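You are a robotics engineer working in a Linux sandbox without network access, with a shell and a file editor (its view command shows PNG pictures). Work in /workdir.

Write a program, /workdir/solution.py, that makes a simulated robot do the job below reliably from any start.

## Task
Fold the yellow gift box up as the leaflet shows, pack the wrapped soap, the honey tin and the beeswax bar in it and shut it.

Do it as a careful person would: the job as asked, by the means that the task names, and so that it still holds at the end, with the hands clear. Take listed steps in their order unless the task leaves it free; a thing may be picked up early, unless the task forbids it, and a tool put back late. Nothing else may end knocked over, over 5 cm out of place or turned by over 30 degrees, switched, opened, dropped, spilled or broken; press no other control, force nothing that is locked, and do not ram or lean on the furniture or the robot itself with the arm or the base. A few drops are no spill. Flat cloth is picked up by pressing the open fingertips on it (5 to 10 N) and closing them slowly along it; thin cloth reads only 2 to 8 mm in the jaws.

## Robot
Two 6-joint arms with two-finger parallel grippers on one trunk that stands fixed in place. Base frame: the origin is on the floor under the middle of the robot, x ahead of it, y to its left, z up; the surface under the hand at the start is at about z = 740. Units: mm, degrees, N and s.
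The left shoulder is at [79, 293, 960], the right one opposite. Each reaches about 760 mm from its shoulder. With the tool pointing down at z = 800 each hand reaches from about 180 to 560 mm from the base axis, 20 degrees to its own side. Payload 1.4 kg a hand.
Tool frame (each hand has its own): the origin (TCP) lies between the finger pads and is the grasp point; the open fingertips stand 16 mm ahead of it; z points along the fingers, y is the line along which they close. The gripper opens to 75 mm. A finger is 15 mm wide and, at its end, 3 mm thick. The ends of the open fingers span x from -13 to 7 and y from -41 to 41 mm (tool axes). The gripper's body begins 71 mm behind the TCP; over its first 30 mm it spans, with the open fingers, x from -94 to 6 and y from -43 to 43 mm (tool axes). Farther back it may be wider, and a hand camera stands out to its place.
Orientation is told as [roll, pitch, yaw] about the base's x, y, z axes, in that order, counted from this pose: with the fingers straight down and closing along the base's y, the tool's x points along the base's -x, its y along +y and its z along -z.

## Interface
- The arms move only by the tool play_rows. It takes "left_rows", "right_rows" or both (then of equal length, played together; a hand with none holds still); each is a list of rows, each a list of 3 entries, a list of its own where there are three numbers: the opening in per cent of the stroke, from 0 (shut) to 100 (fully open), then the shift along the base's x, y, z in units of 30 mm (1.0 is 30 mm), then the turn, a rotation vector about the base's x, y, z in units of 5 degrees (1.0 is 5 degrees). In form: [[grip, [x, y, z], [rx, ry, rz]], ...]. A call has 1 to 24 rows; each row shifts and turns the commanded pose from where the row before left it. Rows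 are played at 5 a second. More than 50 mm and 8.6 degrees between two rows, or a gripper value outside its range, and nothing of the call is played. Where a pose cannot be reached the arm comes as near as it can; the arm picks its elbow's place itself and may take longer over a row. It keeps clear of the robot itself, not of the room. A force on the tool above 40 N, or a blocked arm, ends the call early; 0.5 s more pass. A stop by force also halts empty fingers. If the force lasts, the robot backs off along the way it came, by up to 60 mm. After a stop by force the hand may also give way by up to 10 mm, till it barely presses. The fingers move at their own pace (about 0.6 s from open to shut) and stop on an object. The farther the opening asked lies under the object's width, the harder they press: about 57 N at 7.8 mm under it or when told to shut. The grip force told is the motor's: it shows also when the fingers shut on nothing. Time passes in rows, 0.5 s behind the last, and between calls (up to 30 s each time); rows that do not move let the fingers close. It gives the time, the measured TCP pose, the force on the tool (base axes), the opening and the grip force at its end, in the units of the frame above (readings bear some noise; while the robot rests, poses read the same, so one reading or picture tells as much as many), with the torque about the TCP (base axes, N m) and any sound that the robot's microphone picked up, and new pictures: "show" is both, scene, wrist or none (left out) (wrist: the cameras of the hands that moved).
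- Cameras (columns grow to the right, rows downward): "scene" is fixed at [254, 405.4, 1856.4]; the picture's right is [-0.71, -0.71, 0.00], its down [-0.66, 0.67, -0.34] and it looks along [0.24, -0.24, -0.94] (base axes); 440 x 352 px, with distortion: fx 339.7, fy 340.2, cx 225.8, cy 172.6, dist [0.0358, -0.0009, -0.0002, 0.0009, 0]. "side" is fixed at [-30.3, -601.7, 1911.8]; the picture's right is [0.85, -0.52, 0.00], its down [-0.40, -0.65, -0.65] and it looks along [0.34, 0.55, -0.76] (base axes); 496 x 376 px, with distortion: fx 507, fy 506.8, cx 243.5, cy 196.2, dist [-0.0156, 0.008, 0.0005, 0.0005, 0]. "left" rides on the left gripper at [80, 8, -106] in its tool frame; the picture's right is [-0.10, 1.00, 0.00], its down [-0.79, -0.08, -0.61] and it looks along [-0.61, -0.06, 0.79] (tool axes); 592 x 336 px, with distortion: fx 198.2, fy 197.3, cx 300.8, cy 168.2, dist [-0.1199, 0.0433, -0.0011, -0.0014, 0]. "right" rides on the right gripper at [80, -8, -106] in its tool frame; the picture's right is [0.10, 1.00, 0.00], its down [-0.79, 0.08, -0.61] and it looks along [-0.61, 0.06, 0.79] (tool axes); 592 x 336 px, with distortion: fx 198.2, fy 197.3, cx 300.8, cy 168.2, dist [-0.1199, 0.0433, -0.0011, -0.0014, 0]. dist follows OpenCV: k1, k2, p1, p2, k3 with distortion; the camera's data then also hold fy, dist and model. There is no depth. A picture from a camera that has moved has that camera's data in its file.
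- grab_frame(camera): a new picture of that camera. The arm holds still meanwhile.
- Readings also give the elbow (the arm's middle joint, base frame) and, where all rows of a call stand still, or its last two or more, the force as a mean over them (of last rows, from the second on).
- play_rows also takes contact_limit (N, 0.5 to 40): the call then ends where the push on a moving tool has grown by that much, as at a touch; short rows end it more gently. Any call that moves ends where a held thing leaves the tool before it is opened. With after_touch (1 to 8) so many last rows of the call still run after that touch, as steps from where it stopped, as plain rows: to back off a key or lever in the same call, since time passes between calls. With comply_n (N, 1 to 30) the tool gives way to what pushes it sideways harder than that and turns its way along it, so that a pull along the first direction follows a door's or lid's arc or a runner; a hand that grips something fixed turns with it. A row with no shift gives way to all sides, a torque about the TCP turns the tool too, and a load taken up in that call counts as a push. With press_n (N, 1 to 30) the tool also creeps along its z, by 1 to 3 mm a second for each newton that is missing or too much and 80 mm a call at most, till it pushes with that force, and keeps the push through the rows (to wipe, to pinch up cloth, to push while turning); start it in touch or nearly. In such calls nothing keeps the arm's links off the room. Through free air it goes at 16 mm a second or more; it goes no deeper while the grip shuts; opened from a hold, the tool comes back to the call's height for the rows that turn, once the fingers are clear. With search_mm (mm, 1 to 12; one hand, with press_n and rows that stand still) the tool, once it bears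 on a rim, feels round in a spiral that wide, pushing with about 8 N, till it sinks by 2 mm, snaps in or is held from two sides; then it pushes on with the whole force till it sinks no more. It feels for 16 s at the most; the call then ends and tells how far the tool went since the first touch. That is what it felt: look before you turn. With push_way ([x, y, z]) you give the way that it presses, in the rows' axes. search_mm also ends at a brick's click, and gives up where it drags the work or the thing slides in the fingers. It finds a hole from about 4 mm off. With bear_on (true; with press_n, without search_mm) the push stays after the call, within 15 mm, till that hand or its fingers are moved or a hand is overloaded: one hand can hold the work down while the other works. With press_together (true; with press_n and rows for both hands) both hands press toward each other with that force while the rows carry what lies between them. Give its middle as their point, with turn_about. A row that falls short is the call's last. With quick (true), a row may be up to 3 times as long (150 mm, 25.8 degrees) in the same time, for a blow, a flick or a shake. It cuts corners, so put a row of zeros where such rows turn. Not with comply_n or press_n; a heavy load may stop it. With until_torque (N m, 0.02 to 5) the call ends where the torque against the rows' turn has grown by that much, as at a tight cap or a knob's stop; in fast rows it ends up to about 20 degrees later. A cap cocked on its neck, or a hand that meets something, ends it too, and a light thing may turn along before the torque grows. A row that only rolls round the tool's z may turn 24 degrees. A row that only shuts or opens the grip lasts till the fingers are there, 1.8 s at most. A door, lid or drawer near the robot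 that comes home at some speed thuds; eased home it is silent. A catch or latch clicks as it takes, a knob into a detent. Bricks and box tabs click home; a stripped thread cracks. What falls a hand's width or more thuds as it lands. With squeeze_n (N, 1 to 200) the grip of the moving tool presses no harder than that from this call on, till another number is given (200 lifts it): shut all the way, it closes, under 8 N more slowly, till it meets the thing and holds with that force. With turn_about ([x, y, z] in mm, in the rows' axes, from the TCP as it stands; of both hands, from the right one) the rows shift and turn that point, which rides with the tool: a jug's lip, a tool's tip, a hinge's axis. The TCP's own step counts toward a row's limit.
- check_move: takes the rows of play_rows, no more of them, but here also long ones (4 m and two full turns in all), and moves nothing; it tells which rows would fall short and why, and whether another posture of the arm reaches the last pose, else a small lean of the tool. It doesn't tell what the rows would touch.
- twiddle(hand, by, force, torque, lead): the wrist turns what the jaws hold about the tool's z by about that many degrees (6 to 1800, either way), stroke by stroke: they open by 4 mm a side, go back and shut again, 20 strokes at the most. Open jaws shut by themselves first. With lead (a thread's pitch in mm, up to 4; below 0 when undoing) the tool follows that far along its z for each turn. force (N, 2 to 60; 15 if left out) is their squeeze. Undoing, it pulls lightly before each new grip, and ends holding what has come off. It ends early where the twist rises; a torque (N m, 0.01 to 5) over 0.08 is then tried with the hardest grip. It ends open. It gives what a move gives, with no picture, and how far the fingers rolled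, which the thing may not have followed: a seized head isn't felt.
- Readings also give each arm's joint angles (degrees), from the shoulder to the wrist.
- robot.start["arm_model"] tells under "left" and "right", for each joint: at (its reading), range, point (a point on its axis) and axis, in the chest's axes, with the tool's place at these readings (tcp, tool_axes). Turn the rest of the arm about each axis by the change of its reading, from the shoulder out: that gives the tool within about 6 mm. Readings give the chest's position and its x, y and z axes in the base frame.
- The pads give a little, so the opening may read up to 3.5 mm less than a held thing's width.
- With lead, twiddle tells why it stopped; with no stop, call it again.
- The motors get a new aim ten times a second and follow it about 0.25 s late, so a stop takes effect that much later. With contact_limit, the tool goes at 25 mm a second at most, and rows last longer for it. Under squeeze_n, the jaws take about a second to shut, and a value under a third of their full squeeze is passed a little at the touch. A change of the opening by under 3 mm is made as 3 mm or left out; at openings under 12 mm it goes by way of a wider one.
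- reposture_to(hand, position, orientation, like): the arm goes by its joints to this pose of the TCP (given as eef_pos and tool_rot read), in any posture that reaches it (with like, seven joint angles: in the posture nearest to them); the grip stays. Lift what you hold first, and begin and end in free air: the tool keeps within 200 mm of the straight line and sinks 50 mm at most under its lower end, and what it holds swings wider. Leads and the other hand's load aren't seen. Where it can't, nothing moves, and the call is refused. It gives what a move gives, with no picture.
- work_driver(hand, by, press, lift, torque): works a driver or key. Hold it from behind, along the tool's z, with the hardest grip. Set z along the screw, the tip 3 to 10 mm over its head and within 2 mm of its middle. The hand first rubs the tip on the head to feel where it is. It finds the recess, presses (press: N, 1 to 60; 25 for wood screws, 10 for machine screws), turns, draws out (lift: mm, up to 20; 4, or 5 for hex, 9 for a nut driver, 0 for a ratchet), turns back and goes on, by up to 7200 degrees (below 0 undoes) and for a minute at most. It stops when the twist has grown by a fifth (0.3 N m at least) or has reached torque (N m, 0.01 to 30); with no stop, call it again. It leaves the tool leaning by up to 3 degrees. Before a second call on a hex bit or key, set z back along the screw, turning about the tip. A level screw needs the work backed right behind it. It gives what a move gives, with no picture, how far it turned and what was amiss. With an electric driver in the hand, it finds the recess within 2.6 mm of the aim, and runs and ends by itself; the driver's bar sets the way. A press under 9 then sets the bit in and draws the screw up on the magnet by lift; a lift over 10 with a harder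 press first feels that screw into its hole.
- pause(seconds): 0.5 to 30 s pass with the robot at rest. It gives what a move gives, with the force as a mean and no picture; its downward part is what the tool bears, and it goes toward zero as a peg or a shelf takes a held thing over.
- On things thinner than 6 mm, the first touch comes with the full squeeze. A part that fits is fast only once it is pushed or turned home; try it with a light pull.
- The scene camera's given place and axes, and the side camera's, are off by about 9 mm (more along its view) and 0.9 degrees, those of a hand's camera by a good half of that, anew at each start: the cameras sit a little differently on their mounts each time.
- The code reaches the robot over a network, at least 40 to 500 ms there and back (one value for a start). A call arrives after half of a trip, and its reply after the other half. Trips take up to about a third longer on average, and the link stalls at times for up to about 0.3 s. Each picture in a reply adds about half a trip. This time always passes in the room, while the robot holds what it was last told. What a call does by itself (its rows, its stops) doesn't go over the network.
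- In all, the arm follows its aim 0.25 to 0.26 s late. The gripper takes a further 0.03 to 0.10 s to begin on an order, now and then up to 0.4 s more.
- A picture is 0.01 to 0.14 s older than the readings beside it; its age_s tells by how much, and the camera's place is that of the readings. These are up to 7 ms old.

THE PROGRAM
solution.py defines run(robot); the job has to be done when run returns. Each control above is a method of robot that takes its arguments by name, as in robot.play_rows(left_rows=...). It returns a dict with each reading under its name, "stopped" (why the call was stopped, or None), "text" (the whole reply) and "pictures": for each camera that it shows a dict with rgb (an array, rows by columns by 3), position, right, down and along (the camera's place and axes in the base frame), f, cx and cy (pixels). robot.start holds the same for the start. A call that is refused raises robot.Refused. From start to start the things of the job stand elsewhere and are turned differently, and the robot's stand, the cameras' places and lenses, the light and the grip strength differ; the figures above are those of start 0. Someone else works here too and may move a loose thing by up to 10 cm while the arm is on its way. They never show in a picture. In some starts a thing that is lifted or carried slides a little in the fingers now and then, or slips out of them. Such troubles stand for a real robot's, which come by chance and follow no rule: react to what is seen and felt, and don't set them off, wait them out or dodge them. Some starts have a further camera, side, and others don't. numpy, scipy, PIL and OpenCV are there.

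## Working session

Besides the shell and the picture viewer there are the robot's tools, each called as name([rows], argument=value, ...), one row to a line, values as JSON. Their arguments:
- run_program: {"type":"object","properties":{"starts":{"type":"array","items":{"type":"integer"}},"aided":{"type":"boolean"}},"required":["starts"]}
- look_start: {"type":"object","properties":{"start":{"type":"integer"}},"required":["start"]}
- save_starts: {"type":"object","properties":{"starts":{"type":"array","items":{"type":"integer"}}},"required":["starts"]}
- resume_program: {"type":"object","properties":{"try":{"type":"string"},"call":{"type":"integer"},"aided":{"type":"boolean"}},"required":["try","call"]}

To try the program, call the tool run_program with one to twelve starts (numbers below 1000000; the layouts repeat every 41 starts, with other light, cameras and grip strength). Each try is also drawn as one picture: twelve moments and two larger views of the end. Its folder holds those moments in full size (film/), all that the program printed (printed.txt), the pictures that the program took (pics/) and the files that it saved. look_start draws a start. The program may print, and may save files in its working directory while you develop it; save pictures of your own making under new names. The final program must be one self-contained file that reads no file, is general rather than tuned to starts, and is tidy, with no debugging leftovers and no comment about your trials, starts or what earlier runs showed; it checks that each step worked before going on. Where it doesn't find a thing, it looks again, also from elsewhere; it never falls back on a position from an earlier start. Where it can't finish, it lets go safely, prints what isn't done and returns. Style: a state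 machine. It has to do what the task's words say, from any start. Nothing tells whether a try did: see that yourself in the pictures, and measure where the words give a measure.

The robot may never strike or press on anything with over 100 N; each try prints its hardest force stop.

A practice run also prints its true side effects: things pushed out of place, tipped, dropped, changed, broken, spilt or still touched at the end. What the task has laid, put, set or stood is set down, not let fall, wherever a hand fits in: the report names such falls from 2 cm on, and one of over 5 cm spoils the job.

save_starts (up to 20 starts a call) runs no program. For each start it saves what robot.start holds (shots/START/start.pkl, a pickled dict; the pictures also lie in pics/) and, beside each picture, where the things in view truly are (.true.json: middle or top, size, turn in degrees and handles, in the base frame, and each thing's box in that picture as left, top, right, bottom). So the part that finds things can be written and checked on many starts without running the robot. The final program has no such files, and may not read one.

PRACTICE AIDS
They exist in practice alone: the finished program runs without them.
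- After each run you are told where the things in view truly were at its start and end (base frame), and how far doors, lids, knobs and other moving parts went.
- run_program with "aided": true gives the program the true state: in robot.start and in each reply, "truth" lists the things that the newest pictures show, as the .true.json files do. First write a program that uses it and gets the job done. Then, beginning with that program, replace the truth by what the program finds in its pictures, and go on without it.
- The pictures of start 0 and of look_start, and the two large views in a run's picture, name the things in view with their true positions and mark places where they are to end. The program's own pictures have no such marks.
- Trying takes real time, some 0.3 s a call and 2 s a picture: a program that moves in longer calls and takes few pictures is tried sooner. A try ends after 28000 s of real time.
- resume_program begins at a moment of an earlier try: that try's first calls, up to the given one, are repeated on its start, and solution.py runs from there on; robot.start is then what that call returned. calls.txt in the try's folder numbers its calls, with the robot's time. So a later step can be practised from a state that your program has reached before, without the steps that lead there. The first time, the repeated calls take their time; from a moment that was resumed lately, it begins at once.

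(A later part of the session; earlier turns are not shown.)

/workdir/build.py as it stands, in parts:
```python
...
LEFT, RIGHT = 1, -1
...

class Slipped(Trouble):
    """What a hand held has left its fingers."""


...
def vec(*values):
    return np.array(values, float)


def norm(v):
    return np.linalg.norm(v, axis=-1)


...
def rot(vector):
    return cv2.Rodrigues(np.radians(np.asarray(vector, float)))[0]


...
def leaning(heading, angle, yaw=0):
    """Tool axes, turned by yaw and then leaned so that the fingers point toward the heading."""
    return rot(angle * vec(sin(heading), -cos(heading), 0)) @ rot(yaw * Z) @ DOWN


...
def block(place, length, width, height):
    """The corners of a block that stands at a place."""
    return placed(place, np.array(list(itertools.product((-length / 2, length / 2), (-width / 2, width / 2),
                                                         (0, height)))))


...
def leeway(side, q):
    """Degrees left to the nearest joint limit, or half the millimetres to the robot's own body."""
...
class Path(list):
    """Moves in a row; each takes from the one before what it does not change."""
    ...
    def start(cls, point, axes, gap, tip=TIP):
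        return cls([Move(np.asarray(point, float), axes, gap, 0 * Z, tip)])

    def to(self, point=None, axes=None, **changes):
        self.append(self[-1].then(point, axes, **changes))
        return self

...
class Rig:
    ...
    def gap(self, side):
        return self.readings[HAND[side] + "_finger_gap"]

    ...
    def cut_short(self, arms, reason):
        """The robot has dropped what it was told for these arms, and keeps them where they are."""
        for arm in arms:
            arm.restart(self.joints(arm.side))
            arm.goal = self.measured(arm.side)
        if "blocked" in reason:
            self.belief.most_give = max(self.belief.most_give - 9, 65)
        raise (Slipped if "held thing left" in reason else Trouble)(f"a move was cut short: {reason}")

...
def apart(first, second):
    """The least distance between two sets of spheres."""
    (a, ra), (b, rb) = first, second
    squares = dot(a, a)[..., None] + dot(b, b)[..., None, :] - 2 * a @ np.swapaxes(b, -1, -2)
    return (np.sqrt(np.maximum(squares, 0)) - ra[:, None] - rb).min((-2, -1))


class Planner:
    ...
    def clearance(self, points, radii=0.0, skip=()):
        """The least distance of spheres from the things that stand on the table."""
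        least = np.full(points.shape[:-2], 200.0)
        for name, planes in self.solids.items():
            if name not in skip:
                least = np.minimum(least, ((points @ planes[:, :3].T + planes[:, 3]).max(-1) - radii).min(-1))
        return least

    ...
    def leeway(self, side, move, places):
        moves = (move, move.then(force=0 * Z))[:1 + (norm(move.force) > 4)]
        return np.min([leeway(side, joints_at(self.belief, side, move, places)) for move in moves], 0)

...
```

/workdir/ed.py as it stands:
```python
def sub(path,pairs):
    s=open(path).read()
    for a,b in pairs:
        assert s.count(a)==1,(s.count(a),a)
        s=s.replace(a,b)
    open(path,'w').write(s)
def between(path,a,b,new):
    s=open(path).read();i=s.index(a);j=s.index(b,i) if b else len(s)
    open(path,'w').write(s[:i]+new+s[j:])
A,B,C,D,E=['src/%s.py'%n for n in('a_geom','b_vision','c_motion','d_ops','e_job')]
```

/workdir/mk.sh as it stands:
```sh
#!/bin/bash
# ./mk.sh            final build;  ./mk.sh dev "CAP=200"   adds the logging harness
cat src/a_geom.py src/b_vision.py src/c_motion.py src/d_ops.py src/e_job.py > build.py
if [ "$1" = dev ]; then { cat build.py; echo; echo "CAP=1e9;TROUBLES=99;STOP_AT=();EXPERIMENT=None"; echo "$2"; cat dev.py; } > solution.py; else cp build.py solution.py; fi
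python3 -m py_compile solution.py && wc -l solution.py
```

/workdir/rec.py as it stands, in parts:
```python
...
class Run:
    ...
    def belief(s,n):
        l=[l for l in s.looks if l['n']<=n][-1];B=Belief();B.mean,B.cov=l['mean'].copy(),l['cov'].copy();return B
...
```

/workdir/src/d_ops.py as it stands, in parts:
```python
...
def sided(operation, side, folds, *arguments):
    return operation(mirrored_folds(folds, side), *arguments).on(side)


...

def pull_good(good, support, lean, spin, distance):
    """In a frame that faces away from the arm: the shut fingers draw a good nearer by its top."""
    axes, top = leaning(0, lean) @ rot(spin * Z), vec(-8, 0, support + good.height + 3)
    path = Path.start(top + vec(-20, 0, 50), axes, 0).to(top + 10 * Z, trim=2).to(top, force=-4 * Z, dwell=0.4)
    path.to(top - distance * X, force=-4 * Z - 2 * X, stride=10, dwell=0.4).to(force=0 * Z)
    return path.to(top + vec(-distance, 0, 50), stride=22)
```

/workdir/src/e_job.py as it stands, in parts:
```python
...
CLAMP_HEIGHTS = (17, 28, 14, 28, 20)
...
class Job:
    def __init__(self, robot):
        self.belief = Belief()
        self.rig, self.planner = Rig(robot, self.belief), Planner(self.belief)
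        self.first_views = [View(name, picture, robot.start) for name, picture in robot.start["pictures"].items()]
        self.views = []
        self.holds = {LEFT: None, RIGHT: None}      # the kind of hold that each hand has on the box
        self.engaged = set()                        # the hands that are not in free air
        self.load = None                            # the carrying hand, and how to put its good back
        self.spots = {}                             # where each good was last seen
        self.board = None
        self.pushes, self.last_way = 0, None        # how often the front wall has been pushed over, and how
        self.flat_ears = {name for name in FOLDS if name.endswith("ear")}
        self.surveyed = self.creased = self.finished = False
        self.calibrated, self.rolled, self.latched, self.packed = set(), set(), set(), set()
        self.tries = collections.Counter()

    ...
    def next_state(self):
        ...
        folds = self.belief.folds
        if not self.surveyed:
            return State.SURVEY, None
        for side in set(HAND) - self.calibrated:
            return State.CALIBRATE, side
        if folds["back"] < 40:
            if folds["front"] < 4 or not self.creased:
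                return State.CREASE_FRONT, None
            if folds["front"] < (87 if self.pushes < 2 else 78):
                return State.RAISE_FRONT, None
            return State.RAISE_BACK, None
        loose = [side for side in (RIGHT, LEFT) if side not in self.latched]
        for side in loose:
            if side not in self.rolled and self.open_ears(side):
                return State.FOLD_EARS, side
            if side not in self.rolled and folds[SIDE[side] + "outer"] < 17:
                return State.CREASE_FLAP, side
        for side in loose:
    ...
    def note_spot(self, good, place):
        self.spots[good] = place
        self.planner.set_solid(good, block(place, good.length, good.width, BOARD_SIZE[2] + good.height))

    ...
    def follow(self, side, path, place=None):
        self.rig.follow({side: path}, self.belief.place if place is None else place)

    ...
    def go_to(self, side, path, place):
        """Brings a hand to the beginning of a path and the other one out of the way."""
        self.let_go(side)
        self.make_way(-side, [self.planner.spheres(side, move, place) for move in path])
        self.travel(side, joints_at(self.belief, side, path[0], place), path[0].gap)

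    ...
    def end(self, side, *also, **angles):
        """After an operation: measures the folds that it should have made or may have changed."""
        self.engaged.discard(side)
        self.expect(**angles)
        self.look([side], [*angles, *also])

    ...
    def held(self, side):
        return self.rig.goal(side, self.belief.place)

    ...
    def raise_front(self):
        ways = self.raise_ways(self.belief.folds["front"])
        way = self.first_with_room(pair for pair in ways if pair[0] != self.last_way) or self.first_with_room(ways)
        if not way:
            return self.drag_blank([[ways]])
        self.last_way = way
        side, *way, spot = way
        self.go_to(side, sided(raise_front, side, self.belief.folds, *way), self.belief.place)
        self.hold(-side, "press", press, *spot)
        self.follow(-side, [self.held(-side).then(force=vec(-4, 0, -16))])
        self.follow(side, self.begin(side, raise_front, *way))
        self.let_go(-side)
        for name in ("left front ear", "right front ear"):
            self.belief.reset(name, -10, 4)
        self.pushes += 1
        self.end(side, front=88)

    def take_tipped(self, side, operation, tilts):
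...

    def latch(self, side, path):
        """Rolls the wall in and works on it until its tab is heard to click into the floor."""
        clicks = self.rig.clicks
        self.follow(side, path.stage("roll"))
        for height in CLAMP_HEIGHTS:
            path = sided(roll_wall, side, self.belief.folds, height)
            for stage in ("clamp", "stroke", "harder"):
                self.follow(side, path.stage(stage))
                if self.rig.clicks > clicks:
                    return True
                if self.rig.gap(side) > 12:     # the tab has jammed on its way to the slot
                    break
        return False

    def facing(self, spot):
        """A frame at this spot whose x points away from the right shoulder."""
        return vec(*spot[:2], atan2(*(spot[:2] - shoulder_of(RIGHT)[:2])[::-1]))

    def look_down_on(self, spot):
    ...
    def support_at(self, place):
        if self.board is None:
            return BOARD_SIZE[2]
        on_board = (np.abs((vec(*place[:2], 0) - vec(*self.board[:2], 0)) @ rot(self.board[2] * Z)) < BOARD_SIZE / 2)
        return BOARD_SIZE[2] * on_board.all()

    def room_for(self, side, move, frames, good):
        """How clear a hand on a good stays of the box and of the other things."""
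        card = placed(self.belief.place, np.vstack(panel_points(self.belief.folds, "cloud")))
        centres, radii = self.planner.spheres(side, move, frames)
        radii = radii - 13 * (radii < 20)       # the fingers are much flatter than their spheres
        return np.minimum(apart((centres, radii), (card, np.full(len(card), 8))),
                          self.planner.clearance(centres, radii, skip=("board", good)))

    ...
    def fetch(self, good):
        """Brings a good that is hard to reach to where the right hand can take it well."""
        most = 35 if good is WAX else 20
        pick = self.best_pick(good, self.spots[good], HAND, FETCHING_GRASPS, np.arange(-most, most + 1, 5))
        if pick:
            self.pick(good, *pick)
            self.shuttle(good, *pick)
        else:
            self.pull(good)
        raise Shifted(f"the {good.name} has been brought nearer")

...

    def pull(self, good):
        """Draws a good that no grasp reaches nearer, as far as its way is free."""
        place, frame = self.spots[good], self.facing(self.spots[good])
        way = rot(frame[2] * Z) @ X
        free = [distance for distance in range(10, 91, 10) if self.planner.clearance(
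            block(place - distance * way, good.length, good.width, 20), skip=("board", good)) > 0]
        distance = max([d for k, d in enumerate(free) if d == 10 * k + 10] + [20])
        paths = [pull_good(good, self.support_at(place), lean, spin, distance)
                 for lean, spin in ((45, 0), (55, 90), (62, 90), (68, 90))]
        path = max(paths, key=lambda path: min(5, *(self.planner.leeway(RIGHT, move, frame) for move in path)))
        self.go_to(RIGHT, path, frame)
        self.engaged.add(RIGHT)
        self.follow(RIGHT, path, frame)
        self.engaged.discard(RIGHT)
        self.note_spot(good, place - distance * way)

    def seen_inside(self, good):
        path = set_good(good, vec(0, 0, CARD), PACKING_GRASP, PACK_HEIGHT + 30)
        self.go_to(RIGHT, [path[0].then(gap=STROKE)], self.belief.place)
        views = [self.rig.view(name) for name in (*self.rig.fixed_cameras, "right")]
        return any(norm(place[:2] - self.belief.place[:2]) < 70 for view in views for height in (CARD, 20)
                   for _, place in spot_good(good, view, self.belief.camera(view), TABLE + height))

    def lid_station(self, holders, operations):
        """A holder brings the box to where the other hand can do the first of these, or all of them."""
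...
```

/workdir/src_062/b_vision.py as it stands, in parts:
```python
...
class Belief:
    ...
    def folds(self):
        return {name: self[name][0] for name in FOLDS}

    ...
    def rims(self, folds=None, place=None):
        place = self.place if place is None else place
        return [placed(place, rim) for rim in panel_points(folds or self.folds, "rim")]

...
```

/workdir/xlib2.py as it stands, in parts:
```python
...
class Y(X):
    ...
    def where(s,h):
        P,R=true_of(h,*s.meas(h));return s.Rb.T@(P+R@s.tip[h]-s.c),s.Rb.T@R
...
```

```bash
cd /workdir; sed -n 1,140p src/b_vision.py; sed -n 200,372p src/b_vision.py
```

```text
# ------------------------------------------------------------------------------------- vision

# The fingers' outline as a hand's camera sees it: (z, y beyond the pad) along their flat face,
# and (z, x) along the far edge of the pad.
FINGER_FACE_X, FINGER_END_Z = 7.4, 12.85
FINGER_OUTER = [(15.7, -1.54), (11.7, 2.06), (7.7, 2.83), (2.7, 3.7), (-2.3, 4.6), (-7.3, 5.45),
                (-13.3, 6.65), (-19.3, 8.99), (-25.3, 11.49), (-31.3, 13.97), (-37.3, 16.48),
                (-43.3, 18.98)]
FINGER_INNER = [(10.7, -8.45), (5.7, -12.98), (-0.3, -18.02), (-6.3, -21.92), (-12.3, -25.87),
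                (-18.3, -29.76), (-24.3, -33.88), (-30.3, -37.81), (-36.3, -41.96)]


def read_joints(readings, side):
    return inverse(side, vec(*readings[HAND[side] + "_eef_pos"]),
                   from_rpy(readings[HAND[side] + "_tool_rot"]))


def sample(image, u, v, outside=0.0):
    return cv2.remap(image, np.float32(u), np.float32(v), cv2.INTER_LINEAR, borderValue=outside)


def grown(mask, radius):
    shape = cv2.getStructuringElement(cv2.MORPH_ELLIPSE, (2 * radius + 1,) * 2)
    return cv2.dilate(np.uint8(mask), shape)


class View:
    """A picture with its lens, its colour maps and the posture of the arm that took it."""

    def __init__(self, name, picture, readings):
        self.name, self.rgb = name, picture["rgb"]
        self.side = {"left": LEFT, "right": RIGHT}.get(name)
        self.focal, self.centre = vec(picture["f"], picture["fy"]), vec(picture["cx"], picture["cy"])
        self.dist = vec(*picture["dist"])
        u, _, v = np.linalg.svd(np.c_[picture["right"], picture["down"], picture["along"]])
        self.axes, self.position = u @ v, vec(*picture["position"])
        if self.side:
            self.q, self.gap = read_joints(readings, self.side), readings[name + "_finger_gap"]
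            tool = Posture(self.side, self.q)
            self.axes, self.position = tool.axes.T @ self.axes, (self.position - tool.tcp) @ tool.axes
        red, green, blue = cv2.split(cv2.GaussianBlur(np.float32(self.rgb), (0, 0), 0.6))
        total = (red + green + blue + 24) / 3
        self.yellow, self.warm = (green - blue) / total, (red - green) / total
        wood = (self.yellow > 0.22) & (self.warm > 0.6 * self.yellow)
        wood |= wood.sum() < 500
        self.light = np.maximum(red, green) / np.median(red[wood])
        self.gold = self.yellow - self.warm / 2
        self.gold -= np.median(self.gold[wood])
        # The robot is grey, black or white; where it stands, nothing is known of the card.
        robot = (self.yellow < 0.17) | (self.light < (0.42 if self.side else 0.3))
        self.usable = np.float32(1 - grown(robot, 3 if self.side else 2))
        self.coloured = np.float32(1 - grown(self.yellow < 0.17, 1))
        self.shade = np.log(total)
        self.card = np.clip((self.gold - 0.15) / 0.08, -1, 1) * self.usable

    def project(self, camera, points):
        seen = (points - camera[1]) @ camera[0]
        xy = seen[..., :2] / np.maximum(seen[..., 2], norm(seen[..., :2]) / 2.5 + 1e-6)[..., None]
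        x, y, r2 = xy[..., 0], xy[..., 1], dot(xy, xy)
        k1, k2, p1, p2 = self.dist[:4]
        skew = np.stack([2 * p1 * x * y + p2 * (r2 + 2 * x * x),
                         2 * p2 * x * y + p1 * (r2 + 2 * y * y)], -1)
        return (xy * (1 + k1 * r2 + k2 * r2 * r2)[..., None] + skew) * self.focal + self.centre

    def cast(self, camera, pixels, height):
        """Where the rays through these pixels meet the level plane at this height."""
        ideal = np.float64((pixels - self.centre) / self.focal).reshape(-1, 1, 2)
        xy = cv2.undistortPointsIter(ideal, np.eye(3), self.dist, None, None, (3, 40, 1e-6))
        rays = np.c_[xy.reshape(-1, 2), np.ones(len(xy))] @ camera[0].T
        return camera[1] + rays * ((camera[1][2] - height) / np.maximum(-rays[:, 2:], 0.05))

    def edge_rows(self, camera, points, along, outward):
        """For points on edges: pixels, the edges' normals there, and how a twist moves them."""
        pixels = self.project(camera, points)
        slopes = np.stack([self.project(camera, points + 0.1 * e) - pixels for e in (X, Y, Z)], -1) * 10
        tangent = np.einsum("nij,nj->ni", slopes, along)
        normal = tangent[:, ::-1] * (1, -1) / (norm(tangent)[:, None] + 1e-9)
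        normal *= np.sign(dot(np.einsum("nij,nj->ni", slopes, outward), normal))[:, None]
        gradient = np.einsum("ni,nij->nj", normal, slopes)
        return pixels, normal, np.c_[np.cross(points, gradient), gradient]

    def silhouette(self, camera, rims):
        mask = np.zeros(self.card.shape, np.float32)
        for rim in rims:
            cv2.fillPoly(mask, [np.int32(self.project(camera, rim) * 8)], 1, shift=3)
        return mask


def twists(axes, through=None):
    """Twists (6 x n) of a degree's turn about these axes, or of a millimetre's shift along them."""
    axes = np.atleast_2d(axes)
    if through is None:
        return np.c_[0 * axes, axes].T
    return np.radians(np.c_[axes, np.cross(through, axes)]).T


def find_edges(image, usable, pixels, normals, reach, width, floor):
    """Offset and height of the steepest fall along each normal, from a level above `floor`."""
    far = np.max(reach) + width / 2
    steps, span = np.arange(-far, far + 0.1, 0.25), int(width * 4)
    u, v = np.moveaxis(pixels[:, None] + steps[:, None] * normals[:, None], -1, 0)
    profile, offsets = sample(image, u, v), steps[span // 2:][:len(steps) - span]
    fall = (profile[:, :-span] - profile[:, span:]) * (profile[:, :-span] > floor)
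    fall *= sample(usable, u, v)[:, span // 2:][:, :len(offsets)] > 0.9
    share = np.abs(offsets) / np.reshape(reach, (-1, 1))
    best = (fall * (share <= 1) * (1 - 0.3 * share ** 2)).argmax(1)
    return offsets[best], fall[np.arange(len(best)), best]


def robust_step(information, drift, rows, errors, noise, scale):
    """The Gauss-Newton step, with outliers weighed down, and the information after it."""
    step = np.zeros(len(drift))
    for _ in range(4):
        weights = 1 / noise ** 2 / (1 + ((errors - rows @ step) / scale) ** 2)
        total = information + rows.T @ (rows * weights[:, None])
        step = np.linalg.solve(total, rows.T @ (weights * errors) - information @ drift)
    return step, total


def convincing(matched, seen, surprise):
    """Whether a fit has found enough of an outline, and near enough to where that was expected."""
    return matched >= max(25, 0.55 * seen) and surprise <= 60


def finger_outline(gap):
    """Points on the fingers' outline, with the outline's direction and its outward side."""
    points, along, outward = [], [], []
    for s in (-1, 1):
        lines = [([(FINGER_FACE_X, s * (gap / 2 + y), z) for z, y in FINGER_OUTER], s * Y)]
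        if gap > 60:
            lines.append(([(x, s * gap / 2, z) for z, x in FINGER_INNER], -s * Y))
        for line, side in lines:
            points += line + [(FINGER_FACE_X, s * (gap / 2 + 1), FINGER_END_Z)]
            along += list(np.gradient(np.array(line), axis=0)) + [Y]
            outward += [side] * len(line) + [Z]
    return np.array(points), np.array(along), np.array(outward)


    def camera_twists(self, view, position):
        moves = np.zeros((6, len(self.mean)))
        if not view.side:
            moves[:, self.slots[view.name]] = np.c_[twists(np.eye(3), position), twists(np.eye(3))]
            return moves
        side, arm = view.side, self.true_posture(view.side, view.q)
        joints = twists(arm.hinges, arm.points)
        moves[:, self.slots[side, "offset"]] = joints
        moves[:, self.slots[side, "sag"]] = joints * Posture(side, view.q).weight_torques()
        moves[:, self.slots[side, "base"]] = np.c_[twists(np.eye(3), arm.points[0]), twists(np.eye(3))]
        moves[:, self.slots[side, "mount"]] = np.c_[twists(arm.axes.T, position), twists(arm.axes.T)]
        return moves

    def fit_mount(self, side, views):
        """Finds how a hand's camera sits on the hand from the fingers' outline in its pictures."""
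        start, slot = self[side, "mount"], self.slots[side, "mount"]
        information, mount = np.linalg.inv(self.cov[np.ix_(slot, slot)]), start.copy()
        for reach in (20, 10, 4, 2, 2):
            rows, errors = [], []
            for view in views:
                camera = rot(mount[:3]) @ view.axes, view.position + mount[3:]
                pixels, normals, wrenches = view.edge_rows(camera, *finger_outline(view.gap))
                offsets, falls = find_edges(-view.light, 1 + 0 * view.light, pixels, normals, reach, 2, -0.6)
                moves = np.c_[twists(np.eye(3), camera[1]), twists(np.eye(3))]
                rows.append(-(wrenches @ moves)[falls > 0.14])
                errors.append(offsets[falls > 0.14])
            scale = max(0.6, reach / 4)
            mount += robust_step(information, mount - start, np.vstack(rows), np.concatenate(errors),
                                 scale, scale)[0]
        self.reset((side, "mount"), mount, (0.3, 0.3, 0.3, 0.8, 0.8, 0.8))

    def rims(self, folds=None, place=None):
        place = self.place if place is None else place
        return [placed(place, rim) for rim in panel_points(folds or self.folds, "rim")]

    def card_edges(self):
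        """Points on all edges of the card with their directions, and which folds carry them."""
        box_axes, origin = table_frame(self.place)
        folds, parts, hinges = self.folds, [], []
        for name, panel in PANELS.items():
            axes, shift = panel_frame(folds, name)
            axes, shift = box_axes @ axes, box_axes @ shift + origin
            ones = np.ones((len(panel.edge), 1))
            parts.append((panel.edge @ axes.T + shift, panel.normals @ axes.T, ones * axes[:, 2],
                          ones * [fold in lineage(name) for fold in FOLDS]))
            if name in FOLDS:
                hinges.append(twists(axes @ panel.hinge, axes @ panel.pivot + shift))
        return *map(np.vstack, zip(*parts)), np.hstack(hinges)

    def outline_rows(self, view, camera, edges, rims):
        """The card's outline in a view: pixels, normals, pixels per mm and the Jacobian."""
        points, outward, faces, carried, hinges = edges
        pixels, normals, wrenches = view.edge_rows(camera, points, np.cross(faces, outward), outward)
        pixels += normals * np.abs(dot(wrenches[:, 3:], faces))[:, None] * CARD / 2
        zoom, mask = norm(wrenches[:, 3:]), view.silhouette(camera, rims)

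        def at(image, offset):
            return sample(image, *(pixels + normals * np.reshape(offset, (-1, 1))).T[:, None])[0]

        keep = ((at(mask, 1.5) + at(mask, 3.5) < 0.2) & (at(mask, -2 - 1.5 * zoom) > 0.8)
                & (at(view.usable, -2) + at(view.usable, 2) > 1.9) & (zoom < 4))
        wrenches = wrenches[keep]
        rows = -wrenches @ self.camera_twists(view, camera[1])
        rows[:, self.slots["place"]] = wrenches @ np.c_[twists([X, Y]), twists(Z, vec(*self.place[:2], 0))]
        rows[:, [self.slots[name][0] for name in FOLDS]] = wrenches @ hinges * carried[keep]
        jitter = -wrenches @ np.c_[twists(np.eye(3), camera[1]), twists(np.eye(3))]
        return pixels[keep], normals[keep], zoom[keep], rows, np.c_[jitter, np.ones(len(jitter))]

    def fit(self, views):
        """Fits the card's outline to these views. Keeps the result only if it is a good match."""
        start, size = self.mean.copy(), len(self.mean)
        # Each view has its own small error of turn, of shift, and of how far bright edges bloom.
        spreads = [np.repeat((0.2, 0.7, 0.3) if view.side else (0.02, 0.3, 0.4), (3, 3, 1)) for view in views]
        prior = block_diag(self.cov, np.diag(np.concatenate(spreads) ** 2))
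        information, drift = np.linalg.inv(prior), np.zeros(len(prior))
        for narrowing in (1, 0.6, 0.35, 0.2, 0.1, 0.05):
            edges, rims, found, shares = self.card_edges(), self.rims(), [], []
            for view, slot in zip(views, np.arange(size, len(drift)).reshape(-1, 7)):
                axes, position = self.camera(view)
                camera = rot(drift[slot[:3]]) @ axes, position + drift[slot[3:6]]
                pixels, normals, zoom, rows, jitter = self.outline_rows(view, camera, edges, rims)
                if len(pixels) < 8:
                    continue
                rows = np.pad(rows, ((0, 0), (0, len(drift) - size)))
                rows[:, slot] = jitter
                slack = np.hypot(0.6, 1.2 * zoom)
                reach = np.clip(2.5 * narrowing * np.sqrt(dot(rows @ prior, rows)), 2.5 * slack, 40)
                pixels += drift[slot[6]] * normals
                offsets, falls = find_edges(view.gold, view.usable, pixels, normals, reach, 3, 0.12)
                hit = falls > 0.09
                found.append([a[hit] for a in (rows, offsets, 2 * slack, np.maximum(0.8 * slack, reach / 4))])
                shares.append(((hit & (np.abs(offsets) < 1.6 * slack)).sum(), len(hit)))
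            if not found:
                break
            step, total = robust_step(information, drift, *map(np.concatenate, zip(*found)))
            drift += step
            self.mean = start + drift[:size]
        matched, seen = np.sum(shares, 0) if shares else (0, 0)
        if not convincing(matched, seen, drift @ information @ drift):
            self.mean = start
            return False
        self.cov = np.linalg.inv(total)[:size, :size]
        return True

    def contour_score(self, view, camera, folds, name):
        """The length (mm) of a panel's visible edges that show in the shading, less those that do not."""
        panel, (axes, shift) = PANELS[name], panel_frame(folds, name)
        box_axes, origin = table_frame(self.place)
        points = panel.edge @ axes.T + shift
        shown = ~hidden(folds, (camera[1] - origin) @ box_axes, points)
        shown &= np.abs((panel.edge - panel.pivot) @ np.cross(panel.hinge, Z)) > CARD
        outward = panel.normals @ axes.T @ box_axes.T
        pixels, normals, _ = view.edge_rows(camera, placed(self.place, points),
                                            np.cross(box_axes @ axes[:, 2], outward), outward)
        u, v = np.moveaxis(pixels[:, None] + np.linspace(-1, 1, 7)[:, None] * normals[:, None] * (3 if view.side else 1.5), -1, 0)
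        shown &= sample(view.coloured, u, v).min(1) > 0.9
        return 6 * (np.clip(np.ptp(sample(view.shade, u, v), axis=1) / 0.07 - 1.5, -1, 1) * shown).sum()

    def sweep(self, views, name, angles, doubt):
        """Sets a fold to the angle that fits the views best; a change has to outweigh the doubt (mm2)."""
        folds, cameras = self.folds, [self.camera(view) for view in views]
        moving = [name in lineage(panel) for panel in PANELS]
        fixed = [rim for rim, moves in zip(self.rims(), moving) if not moves]
        pivot = placed(self.place, on_panel(folds, name, *PANELS[name].pivot[:2])[None])[0]
        evidence = [view.card * (1 - view.silhouette(camera, fixed))
                    * (max(norm(camera[1] - pivot), 150) / view.focal[0]) ** 2
                    for view, camera in zip(views, cameras)]
        angles, scores = np.r_[folds[name], angles], []
        for angle in angles:
            shape = {**folds, name: angle}
            rims = list(itertools.compress(self.rims(shape), moving))
            scores.append(sum(float(np.vdot(area, view.silhouette(camera, rims)))
                              + 5 * self.contour_score(view, camera, shape, name)
                              for view, camera, area in zip(views, cameras, evidence)))
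        scores = np.array(scores) - doubt * np.minimum(np.abs(angles - folds[name]) / 20, 1)
        self.reset(name, angles[scores.argmax()], 4)

    def locate(self, view, turn, distance):
        """Searches a fixed camera's picture for the box, within this turn and distance."""
        camera, cell, half = self.camera(view), 5, 66
        steps = np.arange(-half - distance // cell, half + distance // cell + 1) * cell
        ground = np.stack(np.meshgrid(steps, steps, [0]), -1)[:, :, 0] + vec(*self.place[:2], TABLE)
        evidence = sample(view.card, *np.moveaxis(view.project(camera, ground), -1, 0))
        best = (-np.inf,)
        for yaw in self.place[2] + np.arange(-turn, turn + 1, 4):
            shape = np.zeros((2 * half + 1,) * 2, np.uint8)
            for rim in self.rims(place=vec(*self.place[:2], yaw)):
                shadow = camera[1] + (rim - camera[1]) * (camera[1][2] - TABLE) / (camera[1][2] - rim[:, 2:])
                cv2.fillPoly(shape, [np.int32(((shadow[:, :2] - self.place[:2]) / cell + half) * 8)], 1, shift=3)
            pattern = np.float32(shape) * 1.3 - np.float32(grown(shape, 3)) * 0.3
            _, score, _, spot = cv2.minMaxLoc(cv2.matchTemplate(evidence, pattern, cv2.TM_CCORR))
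            best = max(best, (score, *(self.place[:2] + steps[np.add(spot, half)]), yaw))
        self.reset("place", best[1:], (15, 15, 4))


@dataclass(frozen=True)
class Good:
    """A thing to pack: its size, and where in the box's frame its underside goes."""
    name: str
    length: float
    width: float
    height: float
    berth: tuple

    @property
    def round(self):
        return self.length == self.width

    def shift(self, place, other):
        """How far the good's corners have come from one place to the other."""
        x, y, turn = place - other
        return norm(vec(x, y, 0 if self.round else 0.6 * ((turn + 90) % 180 - 90)))
```

```bash
cd /workdir; python3 - <<'E'
from ed import *
s=open(D).read()
i=s.index('def pull_good(')
s=s[:i]+'''def pull_good(good, support, lean, spin, way, distance):
    """In a frame that faces away from the arm: the shut fingers draw a good along by its top."""
    axes, top = leaning(0, lean) @ rot(spin * Z), vec(-lean / 7, 0, support + good.height + 3)
    path = Path.start(top + vec(-20, 0, 50), axes, 0).to(top + 10 * Z, trim=2).to(top, force=-4 * Z, dwell=0.4)
    path.to(top + distance * way, force=2 * way - 4 * Z, stride=10, dwell=0.4).to(force=0 * Z)
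    return path.to(top + distance * way + 50 * Z, stride=22)
'''
open(D,'w').write(s)
between(E,'    def pull(self, good):','    def seen_inside(','''    def pull(self, good):
        """Draws a good that no grasp gets at away from a close neighbour, or else nearer."""
        place, frame = self.spots[good], self.facing(self.spots[good])
        axes, card = rot(frame[2] * Z), cKDTree(np.vstack(self.belief.rims()))

        def room(shift):
            body = np.vstack([block(place + axes @ shift, share * good.length, good.width, 20) for share in (0, 0.5, 1)])
            return min(self.planner.clearance(body, skip=("board", good)), card.query(body)[0].min() - 20)

        if room(0 * X) < 26:
            ways = [rot(turn * Z) @ X for turn in range(0, 360, 15)]
            way, distance = max(ways, key=lambda way: room(15 * way) + room(35 * way) - 6 * way[0]), 35
        else:
            way, distance = -X, max([20, *itertools.takewhile(lambda far: room(-far * X) > 0, range(10, 91, 10))])
        paths = [pull_good(good, self.support_at(place), lean, spin, way, distance)
                 for lean, spin in ((20, 0), (45, 0), (55, 90), (62, 90), (68, 90))]
        path = max(paths, key=lambda path: min(5, *(self.planner.leeway(RIGHT, move, frame) for move in path)))
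        self.go_to(RIGHT, path, frame)
        self.engaged.add(RIGHT)
        self.follow(RIGHT, path, frame)
        self.engaged.discard(RIGHT)
        self.note_spot(good, place + distance * axes @ way)

''')
sub(E,[('''        radii = radii - 13 * (radii < 20)       # the fingers are much flatter than their spheres
        return np.minimum(apart((centres, radii), (card, np.full(len(card), 8))),
''','''        radii = np.where(radii < 20, np.maximum(radii - 13, 4), radii)      # the fingers are flatter than their spheres
        return np.minimum(apart((centres, radii), (card, np.full(len(card), 6))),
'''),
('''        """Brings a good that is hard to reach to where''','''        """Brings a good that is hard to get at to where'''),
('has been brought nearer','has been brought to a better spot'),
('''        self.pushes, self.last_way = 0, None        # how often the front wall has been pushed over, and how
''','''        self.slid, self.last_way = True, None       # whether the blank slid when its front wall was pushed, and how
'''),
('''            if folds["front"] < (87 if self.pushes < 2 else 78):
''','''            doubtful = self.slid or folds["front"] < 86
            if folds["front"] < 78 or (doubtful and self.pushes < 2):
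'''),
('''        self.pushes += 1
        self.end(side, front=88)
''','''        self.pushes, before = self.pushes + 1, self.belief.place
        self.end(side, front=88)
        self.slid = norm((self.belief.place - before) * (1, 1, 1.5)) > 6
'''),
('''        self.slid, self.last_way = True, None       # whether the blank slid when its front wall was pushed, and how
''','''        self.pushes, self.last_way = 0, None        # how often the front wall has been pushed over, and how
        self.slid = False                           # whether the blank gave way to the last of these pushes
'''),
])
between(E,'    def latch(self, side, path):','    def facing(','''    def latch(self, side, path):
        """Rolls the wall in and works on it until its tab is heard to click into the floor."""
        clicks, holding = self.rig.clicks, self.held(-side)
        self.follow(side, path.stage("roll"))
        for height in CLAMP_HEIGHTS:
            path = sided(roll_wall, side, self.belief.folds, height)
            for stage in ("clamp", "stroke", "harder"):
                try:
                    self.follow(side, path.stage(stage))
                except CutShort:        # that also ends the other hand's push
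                    self.follow(-side, [holding])
                if self.rig.clicks > clicks:
                    return True
                if self.rig.gap(side) > 12:     # the tab has jammed on its way to the slot
                    break
        return False

''')
sub(A,[('''class Slipped(Trouble):
    """What a hand held has left its fingers."""
''','''class CutShort(Trouble):
    """The robot has ended a move early."""


class Slipped(CutShort):
    """What a hand held has left its fingers."""
''')])
sub(C,[('else Trouble)(f"a move','else CutShort)(f"a move')])
E
grep -n "def place" -A3 src/b_vision.py; sed -n '/ROLL_WALL/,$p' runs/062_start61/trace.txt | sed -n 30,62p | cut -c1-220; sed -n '/ROLL_WALL/,$p' runs/062_start64/trace.txt | sed -n 20,50p | cut -c1-220
```

```text
163:    def place(self):
164-        return self["place"]
165-
166-    @property
251 451.5  play_ L22      g62.2/8.9 Lo84 Lt4 Li3 
252 456.1  play_ L19      g39.6/8.9 Lfe90 Lo90 Lt100 Li46 box[476. 183.   9.] t0 
253 457.9  play_ L10      g25.5/8.9 Lo90 Lt98 Li63 stopped in row 4 (left hand): the held thing left the tool; the commanded pose is now the measured one
253 457.9 TROUBLE a move was cut short: stopped in row 4 (left hand): the held thing left the tool; the commanded pose is now the measured one ['roll_wall', 'latch', 'follow', 'follow', 'flush', 'play', 'cut_short']
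254 460.1  play_ L2       g50.0/8.9 Lo88 Lt72 Li83 box[479. 179.   9.] t0 
255 462.1  play_ L6       g50.0/8.9 Lfe85 Lt56 Li56 box[479. 180.   9.] t0 
256 463.3  play_ R2       g50.0/32.9 Rt80 
257 465.3  play_ R6 200   g50.0/32.9 Lo50 
258 466.3  repos          g50.0/32.9  
259 467.3  repos          g50.0/32.9  
260 471.9  play_ R19      g50.0/32.9 Lbe84 
261 474.7  play_ L10      g50.0/32.9  
265 474.7   look [1, -1] dplace [ 2.8 -3.7 -1.2] Lo 51/50 Rw 5/6 Lw -1/1 Lid -1/0 Tk 1/0
265 474.7 ROLL_WALL 1 at [482. 176.   8.]  | true Rfe89 F88 Ro90 Rt80 Ri100 Lfe85 Rbe89 B88 Lo50 Lt56 Rw6 Li56 Lbe84
265 474.7   begin right grip_wall [52]
266 482.9  play_ R19      g50.0/32.9  
268 482.9   look [-1] dplace [ 2.7 -4.  -1.1] 
269 485.9  play_ R6       g50.0/32.9  
270 487.9  play_ R1 40    g50.0/8.9 Ri101 box[479. 183.   9.] t0 
271 489.9  play_ R2       g50.0/8.9  
271 489.9   begin left roll_wall []
272 492.6  play_ L10      g61.8/8.9  
274 492.6   look [1] dplace [ 3.2 -5.7 -1. ] 
275 497.0  play_ L13      g62.2/8.9 Lfe87 Lo70 Lbe87 box[479. 183.   8.] t0 
276 502.4  play_ L23      g38.9/8.9 Lfe89 Lo88 Lt73 Li78 Lbe89 
277 505.2  play_ L10      g8.5/8.9 Lo90 Lt69 Li111 box[480. 181.   8.] t0 
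278 506.6  play_ L3 10    g8.9/8.9  
279 509.2  play_ L9 3     g9.2/8.9 Lt83 Li98 heard: click
280 510.8  play_ L4       g9.2/8.9  
281 512.4  play_ L3 200   g22.6/8.9 Li97 
282 514.0  play_ L1 40    g8.9/8.9 Li98 
283 515.2  play_ L2       g8.9/8.9  
284 516.4  play_ R2       g8.9/8.9  
233 442.2  play_ R3 10    g2.0/9.0  
234 445.3  play_ R9 3     g2.0/9.3 Rt81 Ri99 box[462. 162.  20.] t1 stopped in row 9 (right hand): the arm was blocked; the commanded pose is now the measured oneheard: click
234 445.3 TROUBLE a move was cut short: stopped in row 9 (right hand): the arm was blocked; the commanded pose is now the measured one ['roll_wall', 'latch', 'follow', 'follow', 'flush', 'play', 'cut_short']
235 446.7  play_ R2       g2.0/33.3 Rt81 box[460. 161.  20.] t0 
236 448.9  play_ R6 200   g2.0/33.3  
237 450.2  play_ L2       g26.1/33.3 Lbe80 
238 452.2  play_ L6 200   g26.1/33.3 F88 
239 453.2  repos          g26.1/33.3  
240 454.2  repos          g26.1/33.3  
241 457.0  play_ L10      g26.1/33.3  
242 461.7  play_ R18      g26.1/33.3  
246 461.7   look [1, -1] dplace [18.7  3.1  1.8] B 89/88 Rbe 82/90 Ro 91/90 Lid -1/-0 F 91/88 Lbe 89/80 Lo 28/27 Rt 61/81 Rw 5/5 Rfe 82/90 Ri 49/99 Lfe 78/79 Li -0/0 Lw 3/1 Tk 3/0
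246 461.7 ROLL_WALL -1 at [479. 164.  22.]  | true B88 Rbe90 Ro90 F88 Lbe80 Lo27 Rt81 Rw5 Rfe90 Ri99 Lfe79
246 461.7   begin right grip_front [50, -30, 1]
247 472.0  play_ R20      g26.1/36.2  
249 472.0   look [-1] dplace [19.   3.2  1.7] Rbe 82/90 Lbe 89/80 Rt 60/81 Rfe 82/90 Ri 47/99
250 474.9  play_ R5       g26.1/36.2 Ro90 box[472. 196.  21.] t0 
251 476.1  play_ R1       g26.1/36.0  
252 478.3  play_ R1 40    g26.1/0.0 Rt82 Ri97 box[472. 198.  21.] t0 
252 478.3 TROUBLE the right fingers are 0.0 mm apart, not 0.8 to 5 ['roll_wall', 'station', 'bring', 'hold', 'follow', 'follow', 'verify']
253 479.7  play_ R3       g26.1/0.0 Rbe89 Ro90 Rfe89 box[472. 199.  21.] t0 
254 481.7  play_ R6 200   g26.1/0.0  
255 482.8  repos          g26.1/0.0  
256 484.0  repos          g26.1/0.0  
257 485.2  play_ L2       g26.1/0.0  
258 490.1  play_ R20      g26.1/0.0  
262 490.1   fit ok ['scene', 'side', 'left', 'right'] 492/600 chi 40
262 490.1   look [1, -1] dplace [17.9 -0.5  1. ] B 89/88 Rbe 82/89 Ro 109/90 Lid -4/-0 F 95/88 Lbe -14/80 Lo 25/27 Rt 59/82 Rw 120/5 Rfe 82/89 Ri 46/97 Lfe 12/79 Li 1/0 Lw 0/1 Tk 7/0
262 490.1 FOLD_EARS 1 at [490. 198.  22.]  | true B88 Rbe89 Ro90 F88 Lbe80 Lo27 Rt82 Rw5 Rfe89 Ri97 Lfe79
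262 490.1   begin left grip_front [50, -30, 1]
263 499.7  play_ L17      g36.0/0.0  
```

```bash
cd /workdir; ./mk.sh >/dev/null; (./all.sh > /tmp/all.txt 2>&1 &) ; grep -h "TROUBLE" runs/06[12]_start*/log.txt | cut -c1-200 | awk '{$1="";$2="";print}' | sed 's/[0-9]\+\(\.[0-9]\)\?/N/g' | sort | uniq -c | sort -rn; sed -n 1,30p runs/062_start64/log.txt | cut -c1-200; cat all.sh
```

```text
      5   TROUBLE the left hand cannot reach that far ['press_lid', 'follow', 'follow', 'between']
      4   TROUBLE the tab did not click ['roll_wall']
      4   TROUBLE the right hand has stopped N mm short ['pack', 'fetch', 'f', 'pick', 'follow', 'follow', 'verify']
      4   TROUBLE a move was cut short: stopped in row N (right hand): the arm was blocked; the commanded pose is now the measured one ['raise_front', 'hold', 'follow', 'follow', 'flush', 'play']
      3   TROUBLE there is no place with room for the front wall ['raise_front', 'drag_blank']
      3   TROUBLE a move was cut short: stopped in row N (right hand): the force on the tool passed its limit at N N (the readings are from after the stop); the commanded pose is now the measured one
      2   TROUBLE the left fingers are N mm apart, not N to N ['crease_flap', 'take_tipped', 'follow', 'follow', 'verify']
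      2   TROUBLE a move was cut short: stopped in row N (right hand): the held thing left the tool; the commanded pose is now the measured one ['pack', 'f', 'pick', 'follow', 'follow', 'flush', 'play
      1   TROUBLE the right hand has stopped N mm short ['pack', 'f', 'pick', 'follow', 'follow', 'verify']
      1   TROUBLE the right fingers are N mm apart, not N to N ['shut_lid', 'lid_station', 'station', 'bring', 'hold', 'follow', 'follow', 'verify']
      1   TROUBLE the right fingers are N mm apart, not N to N ['roll_wall', 'station', 'bring', 'hold', 'follow', 'follow', 'verify']
      1   TROUBLE the left fingers are N mm apart, not N to N ['crease_front', 'follow', 'follow', 'verify']
      1   TROUBLE the box does not look as expected ['roll_wall', 'station', 'bring', 'hold', 'f', 'begin', 'f', 'look']
      1   TROUBLE a move was cut short: stopped in row N (right hand): the held thing left the tool; the commanded pose is now the measured one ['roll_wall', 'latch', 'follow', 'follow', 'flush', 'pla
      1   TROUBLE a move was cut short: stopped in row N (right hand): the held thing left the tool; the commanded pose is now the measured one ['pack', 'put', 'go_to', 'travel', 'swing', 'play']
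      1   TROUBLE a move was cut short: stopped in row N (right hand): the arm was blocked; the commanded pose is now the measured one ['roll_wall', 'latch', 'follow', 'follow', 'flush', 'play', 'cut_
      1   TROUBLE a move was cut short: stopped in row N (left hand): the held thing left the tool; the commanded pose is now the measured one ['shut_lid', 'follow', 'follow', 'flush', 'play']
      1   TROUBLE a move was cut short: stopped in row N (left hand): the held thing left the tool; the commanded pose is now the measured one ['roll_wall', 'latch', 'follow', 'follow', 'flush', 'play
      1   TROUBLE a move was cut short: stopped in row N (left hand): the force on the tool passed its limit at N N (the readings are from after the stop); the commanded pose is now the measured one
  0   0.0 SURVEY  at [400. 200.   0.]  | true 
  4   6.2   room dplace [-1.4 -6.4  0.1]  True edge 125 board [ 449.9 -177.4   33. ] [ 450. -171. -145.] [('soap', array([  1. ,  -6.3, 178.3])), (' bar', array([  0.5,  -7.3, 180. ])), (' tin', array
  4   6.2 CALIBRATE 1 at [301. 230. -25.]  | true 
 23  35.5 CALIBRATE -1 at [318. 234. -25.]  | true 
 45  67.8   goods ['scene', 'side', 'right'] [('soap', array([ 522., -242.,   33.]), array([22.2,  1.8,  1. ])), (' bar', array([ 472., -170.,   39.]), array([21.6,  1. ,  0.2])), (' tin', array([420.
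 45  67.8   room dplace [17.7 -0.1  0.6]  True edge 144 board [ 471.2 -169.5   33. ] [ 450. -171. -145.] [('soap', array([ 22.2,   1.8, 181. ])), (' bar', array([ 21.6,   1. , 180.2])), (' tin', array
 45  67.8 CREASE_FRONT  at [320. 236. -24.]  | true 
 45  67.8   begin left grip_flat [0]
 48  93.0   look [1] dplace [17.7 -0.1  0.6] 
 49  96.8   carry left flat [[378.0, 216.0, -24.0], [437.0, 197.0, -24.0]]
 50 101.8 TROUBLE a move was cut short: stopped in row 21 (left hand): the force on the tool passed its limit at 40 N (the readings are from after the stop); the commanded pose is now the measured one
 60 111.8   fit FAILED ['scene', 'side', 'left', 'right'] 471/746 chi 126
 60 111.8   look [1, -1] dplace [18.3 -0.   1. ] B 0/0 Ro -0/0 Lid -0/-0 F -0/0 Lo 0/0 Rw -0/0 Ri 0/0 Li 0/-0 Lw 2/0
 60 111.8 CREASE_FRONT  at [386. 218. -27.]  | true 
 60 111.8   begin left crease_front [43, -1, 35, 24]
 63 125.6   look [1] dplace [18.3  0.1  1. ] 
 70 150.2 RAISE_FRONT  at [386. 218. -27.]  | true F16
 71 152.8   begin right press [33, 25, 16]
 74 157.2   look [-1] dplace [18.2 -0.   1.1] 
 75 161.1   begin left raise_front [25, 90, 35]
 78 162.3   look [1] dplace [18.5  0.2  1.1] 
 88 189.2   look [1] dplace [17.5  1.   1.1] F 89/85
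 88 189.2 RAISE_BACK  at [396. 216. -29.]  | true F85 Rfe-6 Lfe-6
 88 189.2   begin left grip_front [45, 0, -1]
 91 193.3   look [1] dplace [17.5  1.1  1. ] 
 93 198.4   carry left front [[388.0, 258.0, -24.0], [380.0, 300.0, -20.0]]
 94 200.7   begin right raise_back []
 97 202.7   look [-1] dplace [18.  -0.2  1.2] 
101 212.5   begin left press [0, 140, 18]
106 217.9   look [1] dplace [16.7  0.8  1.5] B 13/4 Lid -0/5
#!/bin/bash
[ "$1" = show ] || (timeout 570 python3 stub.py $(seq 0 19) > /tmp/s1.txt 2>&1 & timeout 570 python3 stub.py $(seq 20 39) > /tmp/s2.txt 2>&1; wait)
cat /tmp/s1.txt /tmp/s2.txt | python3 -c "
import sys,re
ok=[]
for b in sys.stdin.read().split('== start ')[1:]:
    L=b.splitlines();m=re.search(r't (\d+) cpu (\d+).*leeway (\S+)(.*)',L[-1]);u=list(dict.fromkeys(l[:90] for l in L[1:-1] if 'is folded' not in l))
    if u or not m: print(L[0],u,L[-1][-40:])
    else: ok.append('%s:%s/%d'%(L[0],m[1],len(m[4].split()))+'f'*m[4].count('fl')+'R'*m[4].count('R'))
print(' '.join(ok))"
```

```bash
cd /workdir; for s in 30 12 37; do echo == $s; grep -B5 -A14 "held thing left.*pack" runs/061_start$s/log.txt | cut -c1-210 | head -24; done
```

```text
== 30
261 416.6   look [-1] dplace [-0.8  2.9  0.1] 
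266 423.9 PACK wrapped soap at [461. 122.  30.]  | true Rfe90 F89 Ri99 Lfe90 Ro90 Rt80 Lo90 Rbe90 B89 Lt82 Li97 Rw4 Lbe90
268 428.1   goods ['right'] [('soap', array([ 562., -240.,   24.]), array([1.5, 6. , 1.7]))]
268 428.1   pick wrapped soap right [ 561.5 -240.    23.7] ((30, 0),) true [[560.0, -246.0, 756.0], 22.0]
270 430.0   goods ['right'] [('soap', array([ 563., -242.,   23.]), array([2.8, 3.9, 1. ]))]
274 437.3 TROUBLE a move was cut short: stopped in row 4 (right hand): the held thing left the tool; the commanded pose is now the measured one ['pack', 'f', 'pick', 'follow', 'follow', 'flush', 'play']
284 446.4   look [1, -1] dplace [-1.   1.4  0.2] Rw 5/4 Lw 2/-0 Lid -1/-2 Tk 3/0
284 446.4 PACK wrapped soap at [464. 124.  29.]  | true Rfe90 F89 Ri99 Lfe90 Ro90 Rt80 Lo90 Rbe90 B89 Lt82 Li97 Rw4 Lbe90
288 450.8   goods ['scene', 'side'] [('soap', array([ 560., -242.,   25.]), array([ 0.9,  2. , -0.3])), (' tin', array([ 635., -408.,  157.]), array([ -0.5,  -0.9, -47.9]))]
290 454.7   goods ['right'] [('soap', array([ 560., -239.,   25.]), array([1.1, 4.9, 0.1]))]
290 454.7   pick wrapped soap right [ 560.1 -239.1   25.1] ((30, 0),) true [[559.0, -244.0, 756.0], 25.0]
292 456.6   goods ['right'] [('soap', array([ 561., -239.,   23.]), array([ 2.3,  4.7, -1.6]))]
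299 466.5   look [-1] dplace [-0.8  1.4  0.1] 
304 473.9 PACK honey tin at [464. 124.  29.]  | true Rfe90 F89 Ri99 Lfe90 Ro90 Rt80 Lo90 Rbe90 B89 Lt82 Li97 Rw4 Lbe90
306 478.6   goods ['right'] [(' tin', array([ 635., -402.,   11.]), array([ -0.8,   5. , -14.2]))]
306 478.6   pick honey tin right [ 635.2 -402.    10.8] ((30, 0),) true [[636.0, -407.0, 757.0], 25.0]
308 480.3   goods ['right'] []
315 490.9   look [-1] dplace [-4.5  0.5  0.1] 
320 497.6 CREASE_TUCK  at [465. 125.  29.]  | true Rfe90 F89 Ri99 Lfe90 Ro90 Rt80 Lo90 Rbe90 B89 Lt82 Li97 Rw4 Lbe90
320 497.6   begin left grip_wall [52]
== 12
287 531.2   goods ['right'] [('soap', array([ 641., -227.,   63.]), array([-2.2,  6.2, -0.7]))]
296 546.9 PACK wrapped soap at [463.  81.  10.]  | true Rfe89 F89 Ro90 Rt87 Ri93 Rbe89 B89 Lfe90 Lo90 Lbe90 Lt81 Li98 Rw5
298 548.7   goods ['right'] [('soap', array([ 627., -226.,   29.]), array([-0.4,  4.7, -1.3]))]
298 548.7   pick wrapped soap right [ 626.6 -226.3   28.7] ((30, 0),) true [[627.0, -231.0, 756.0], -150.0]
300 550.8   goods ['right'] [('soap', array([ 627., -228.,   30.]), array([0.3, 3.4, 0.4]))]
307 561.6 TROUBLE a move was cut short: stopped in row 4 (right hand): the held thing left the tool; the commanded pose is now the measured one ['pack', 'put', 'go_to', 'travel', 'swing', 'play']
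318 573.2   look [1, -1] dplace [-4.6  0.4 -0.2] Rt 81/87 Ri 99/93 Lw -1/0 Lid 1/-2 Tk -1/0 Rw 6/5
318 573.2 PACK wrapped soap at [466.  82.  10.]  | true Rfe89 F89 Ro90 Rt87 Ri93 Rbe89 B89 Lfe90 Lo90 Lbe90 Lt81 Li98 Rw5
322 578.7   goods ['scene', 'side'] [('soap', array([ 618., -224.,   28.]), array([-1.2,  4.6,  0.2])), (' tin', array([ 474., -162.,  125.]), array([-5.1,  0.6, 58.4]))]
324 583.4   goods ['right'] [('soap', array([ 619., -225.,   27.]), array([ 0.1,  3.7, -1. ]))]
324 583.4   pick wrapped soap right [ 619.1 -225.3   27. ] ((30, 0),) true [[619.0, -229.0, 756.0], -152.0]
326 585.5   goods ['right'] [('soap', array([ 619., -226.,   28.]), array([-0.1,  3.1, -0.4]))]
333 596.5   look [-1] dplace [-4.5  0.4 -0.2] Rt 81/87 Ri 99/93
338 605.1 PACK honey tin at [466.  82.  10.]  | true Rfe89 F89 Ro90 Rt87 Ri93 Rbe89 B89 Lfe90 Lo90 Lbe90 Lt81 Li98 Rw5
340 608.3   goods ['right'] [(' tin', array([ 474., -162.,  114.]), array([-5.1,  1.1, 46.9]))]
340 608.3   pick honey tin right [ 473.9 -161.9  113.9] ((30, 0),) true [[479.0, -163.0, 757.0], -113.0]
342 612.7   goods ['right'] [(' tin', array([ 472., -158.,  116.]), array([-7.2,  4.5, 48.7]))]
351 627.1   look [-1] dplace [-7.2 -0.4  0.7] Rt 81/87 Ri 99/93
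356 635.3 CREASE_TUCK  at [467.  83.  10.]  | true Rfe89 F89 Ro90 Rt87 Ri93 Rbe89 B89 Lfe90 Lo90 Lbe90 Lt81 Li98 Rw5
356 635.3   begin left grip_wall [52]
== 37
304 496.7   goods ['right'] []
315 516.5 PACK wrapped soap at [461. 121.  31.]  | true F89 Rfe90 Lfe90 Ri97 Ro90 Lo90 Rt82 B89 Lt84 Rbe90 Lbe90 Rw4 Li96 Lid-5
317 520.1   goods ['right'] [('soap', array([ 539., -242.,   89.]), array([-1.8, -4.8, -1.3]))]
317 520.1   pick wrapped soap right [ 539.2 -241.8   88.7] ((30, 0),) true [[541.0, -237.0, 756.0], 90.0]
319 523.4   goods ['right'] [('soap', array([ 539., -240.,   89.]), array([-2.5, -3.5, -1.1]))]
325 532.1 TROUBLE a move was cut short: stopped in row 4 (right hand): the held thing left the tool; the commanded pose is now the measured one ['pack', 'f', 'pick', 'follow', 'follow', 'flush', 'play']
335 541.3   look [1, -1] dplace [-0.2 -5.5  0.4] Rw 4/4 Lw 2/1 Lid -2/-5 Tk -4/0
335 541.3 PACK wrapped soap at [462. 121.  31.]  | true F89 Rfe90 Lfe90 Ri97 Ro90 Lo90 Rt82 B89 Lt84 Rbe90 Lbe90 Rw4 Li96 Lid-5
339 544.9   goods ['scene', 'side'] [('soap', array([ 539., -240.,   87.]), array([-1.5, -9.3, -1.1])), (' tin', array([ 458., -309.,  102.]), array([-2.5, -6.6, -7.6]))]
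341 548.4   goods ['right'] [('soap', array([ 540., -235.,   88.]), array([-1.3, -4.2, -0.3]))]
341 548.4   pick wrapped soap right [ 539.7 -235.2   87.7] ((30, 0),) true [[541.0, -231.0, 756.0], 88.0]
343 551.7   goods ['right'] [('soap', array([ 539., -234.,   87.]), array([-1.8, -3.1, -0.9]))]
350 560.3   look [-1] dplace [-0.2 -5.9  0.4] 
355 567.2 PACK honey tin at [462. 121.  31.]  | true F89 Rfe90 Lfe90 Ri97 Ro90 Lo90 Rt82 B89 Lt84 Rbe90 Lbe90 Rw4 Li96 Lid-6
357 570.8   goods ['right'] [(' tin', array([ 457., -310.,  109.]), array([-4.2, -7.6, -1.4]))]
357 570.8   pick honey tin right [ 456.8 -309.6  273.6] ((30, 0),) true [[461.0, -302.0, 757.0], -70.0]
359 574.4   goods ['right'] [(' tin', array([ 456., -307.,    4.]), array([-4.8, -4.7, 73.5]))]
366 583.9   look [-1] dplace [-2.  -6.8 -0.6] 
371 590.2 CREASE_TUCK  at [462. 121.  31.]  | true F89 Rfe90 Lfe90 Ri97 Ro90 Lo90 Rt82 B89 Lt84 Rbe90 Lbe90 Rw4 Li96 Lid-6
371 590.2   begin left grip_wall [52]
```

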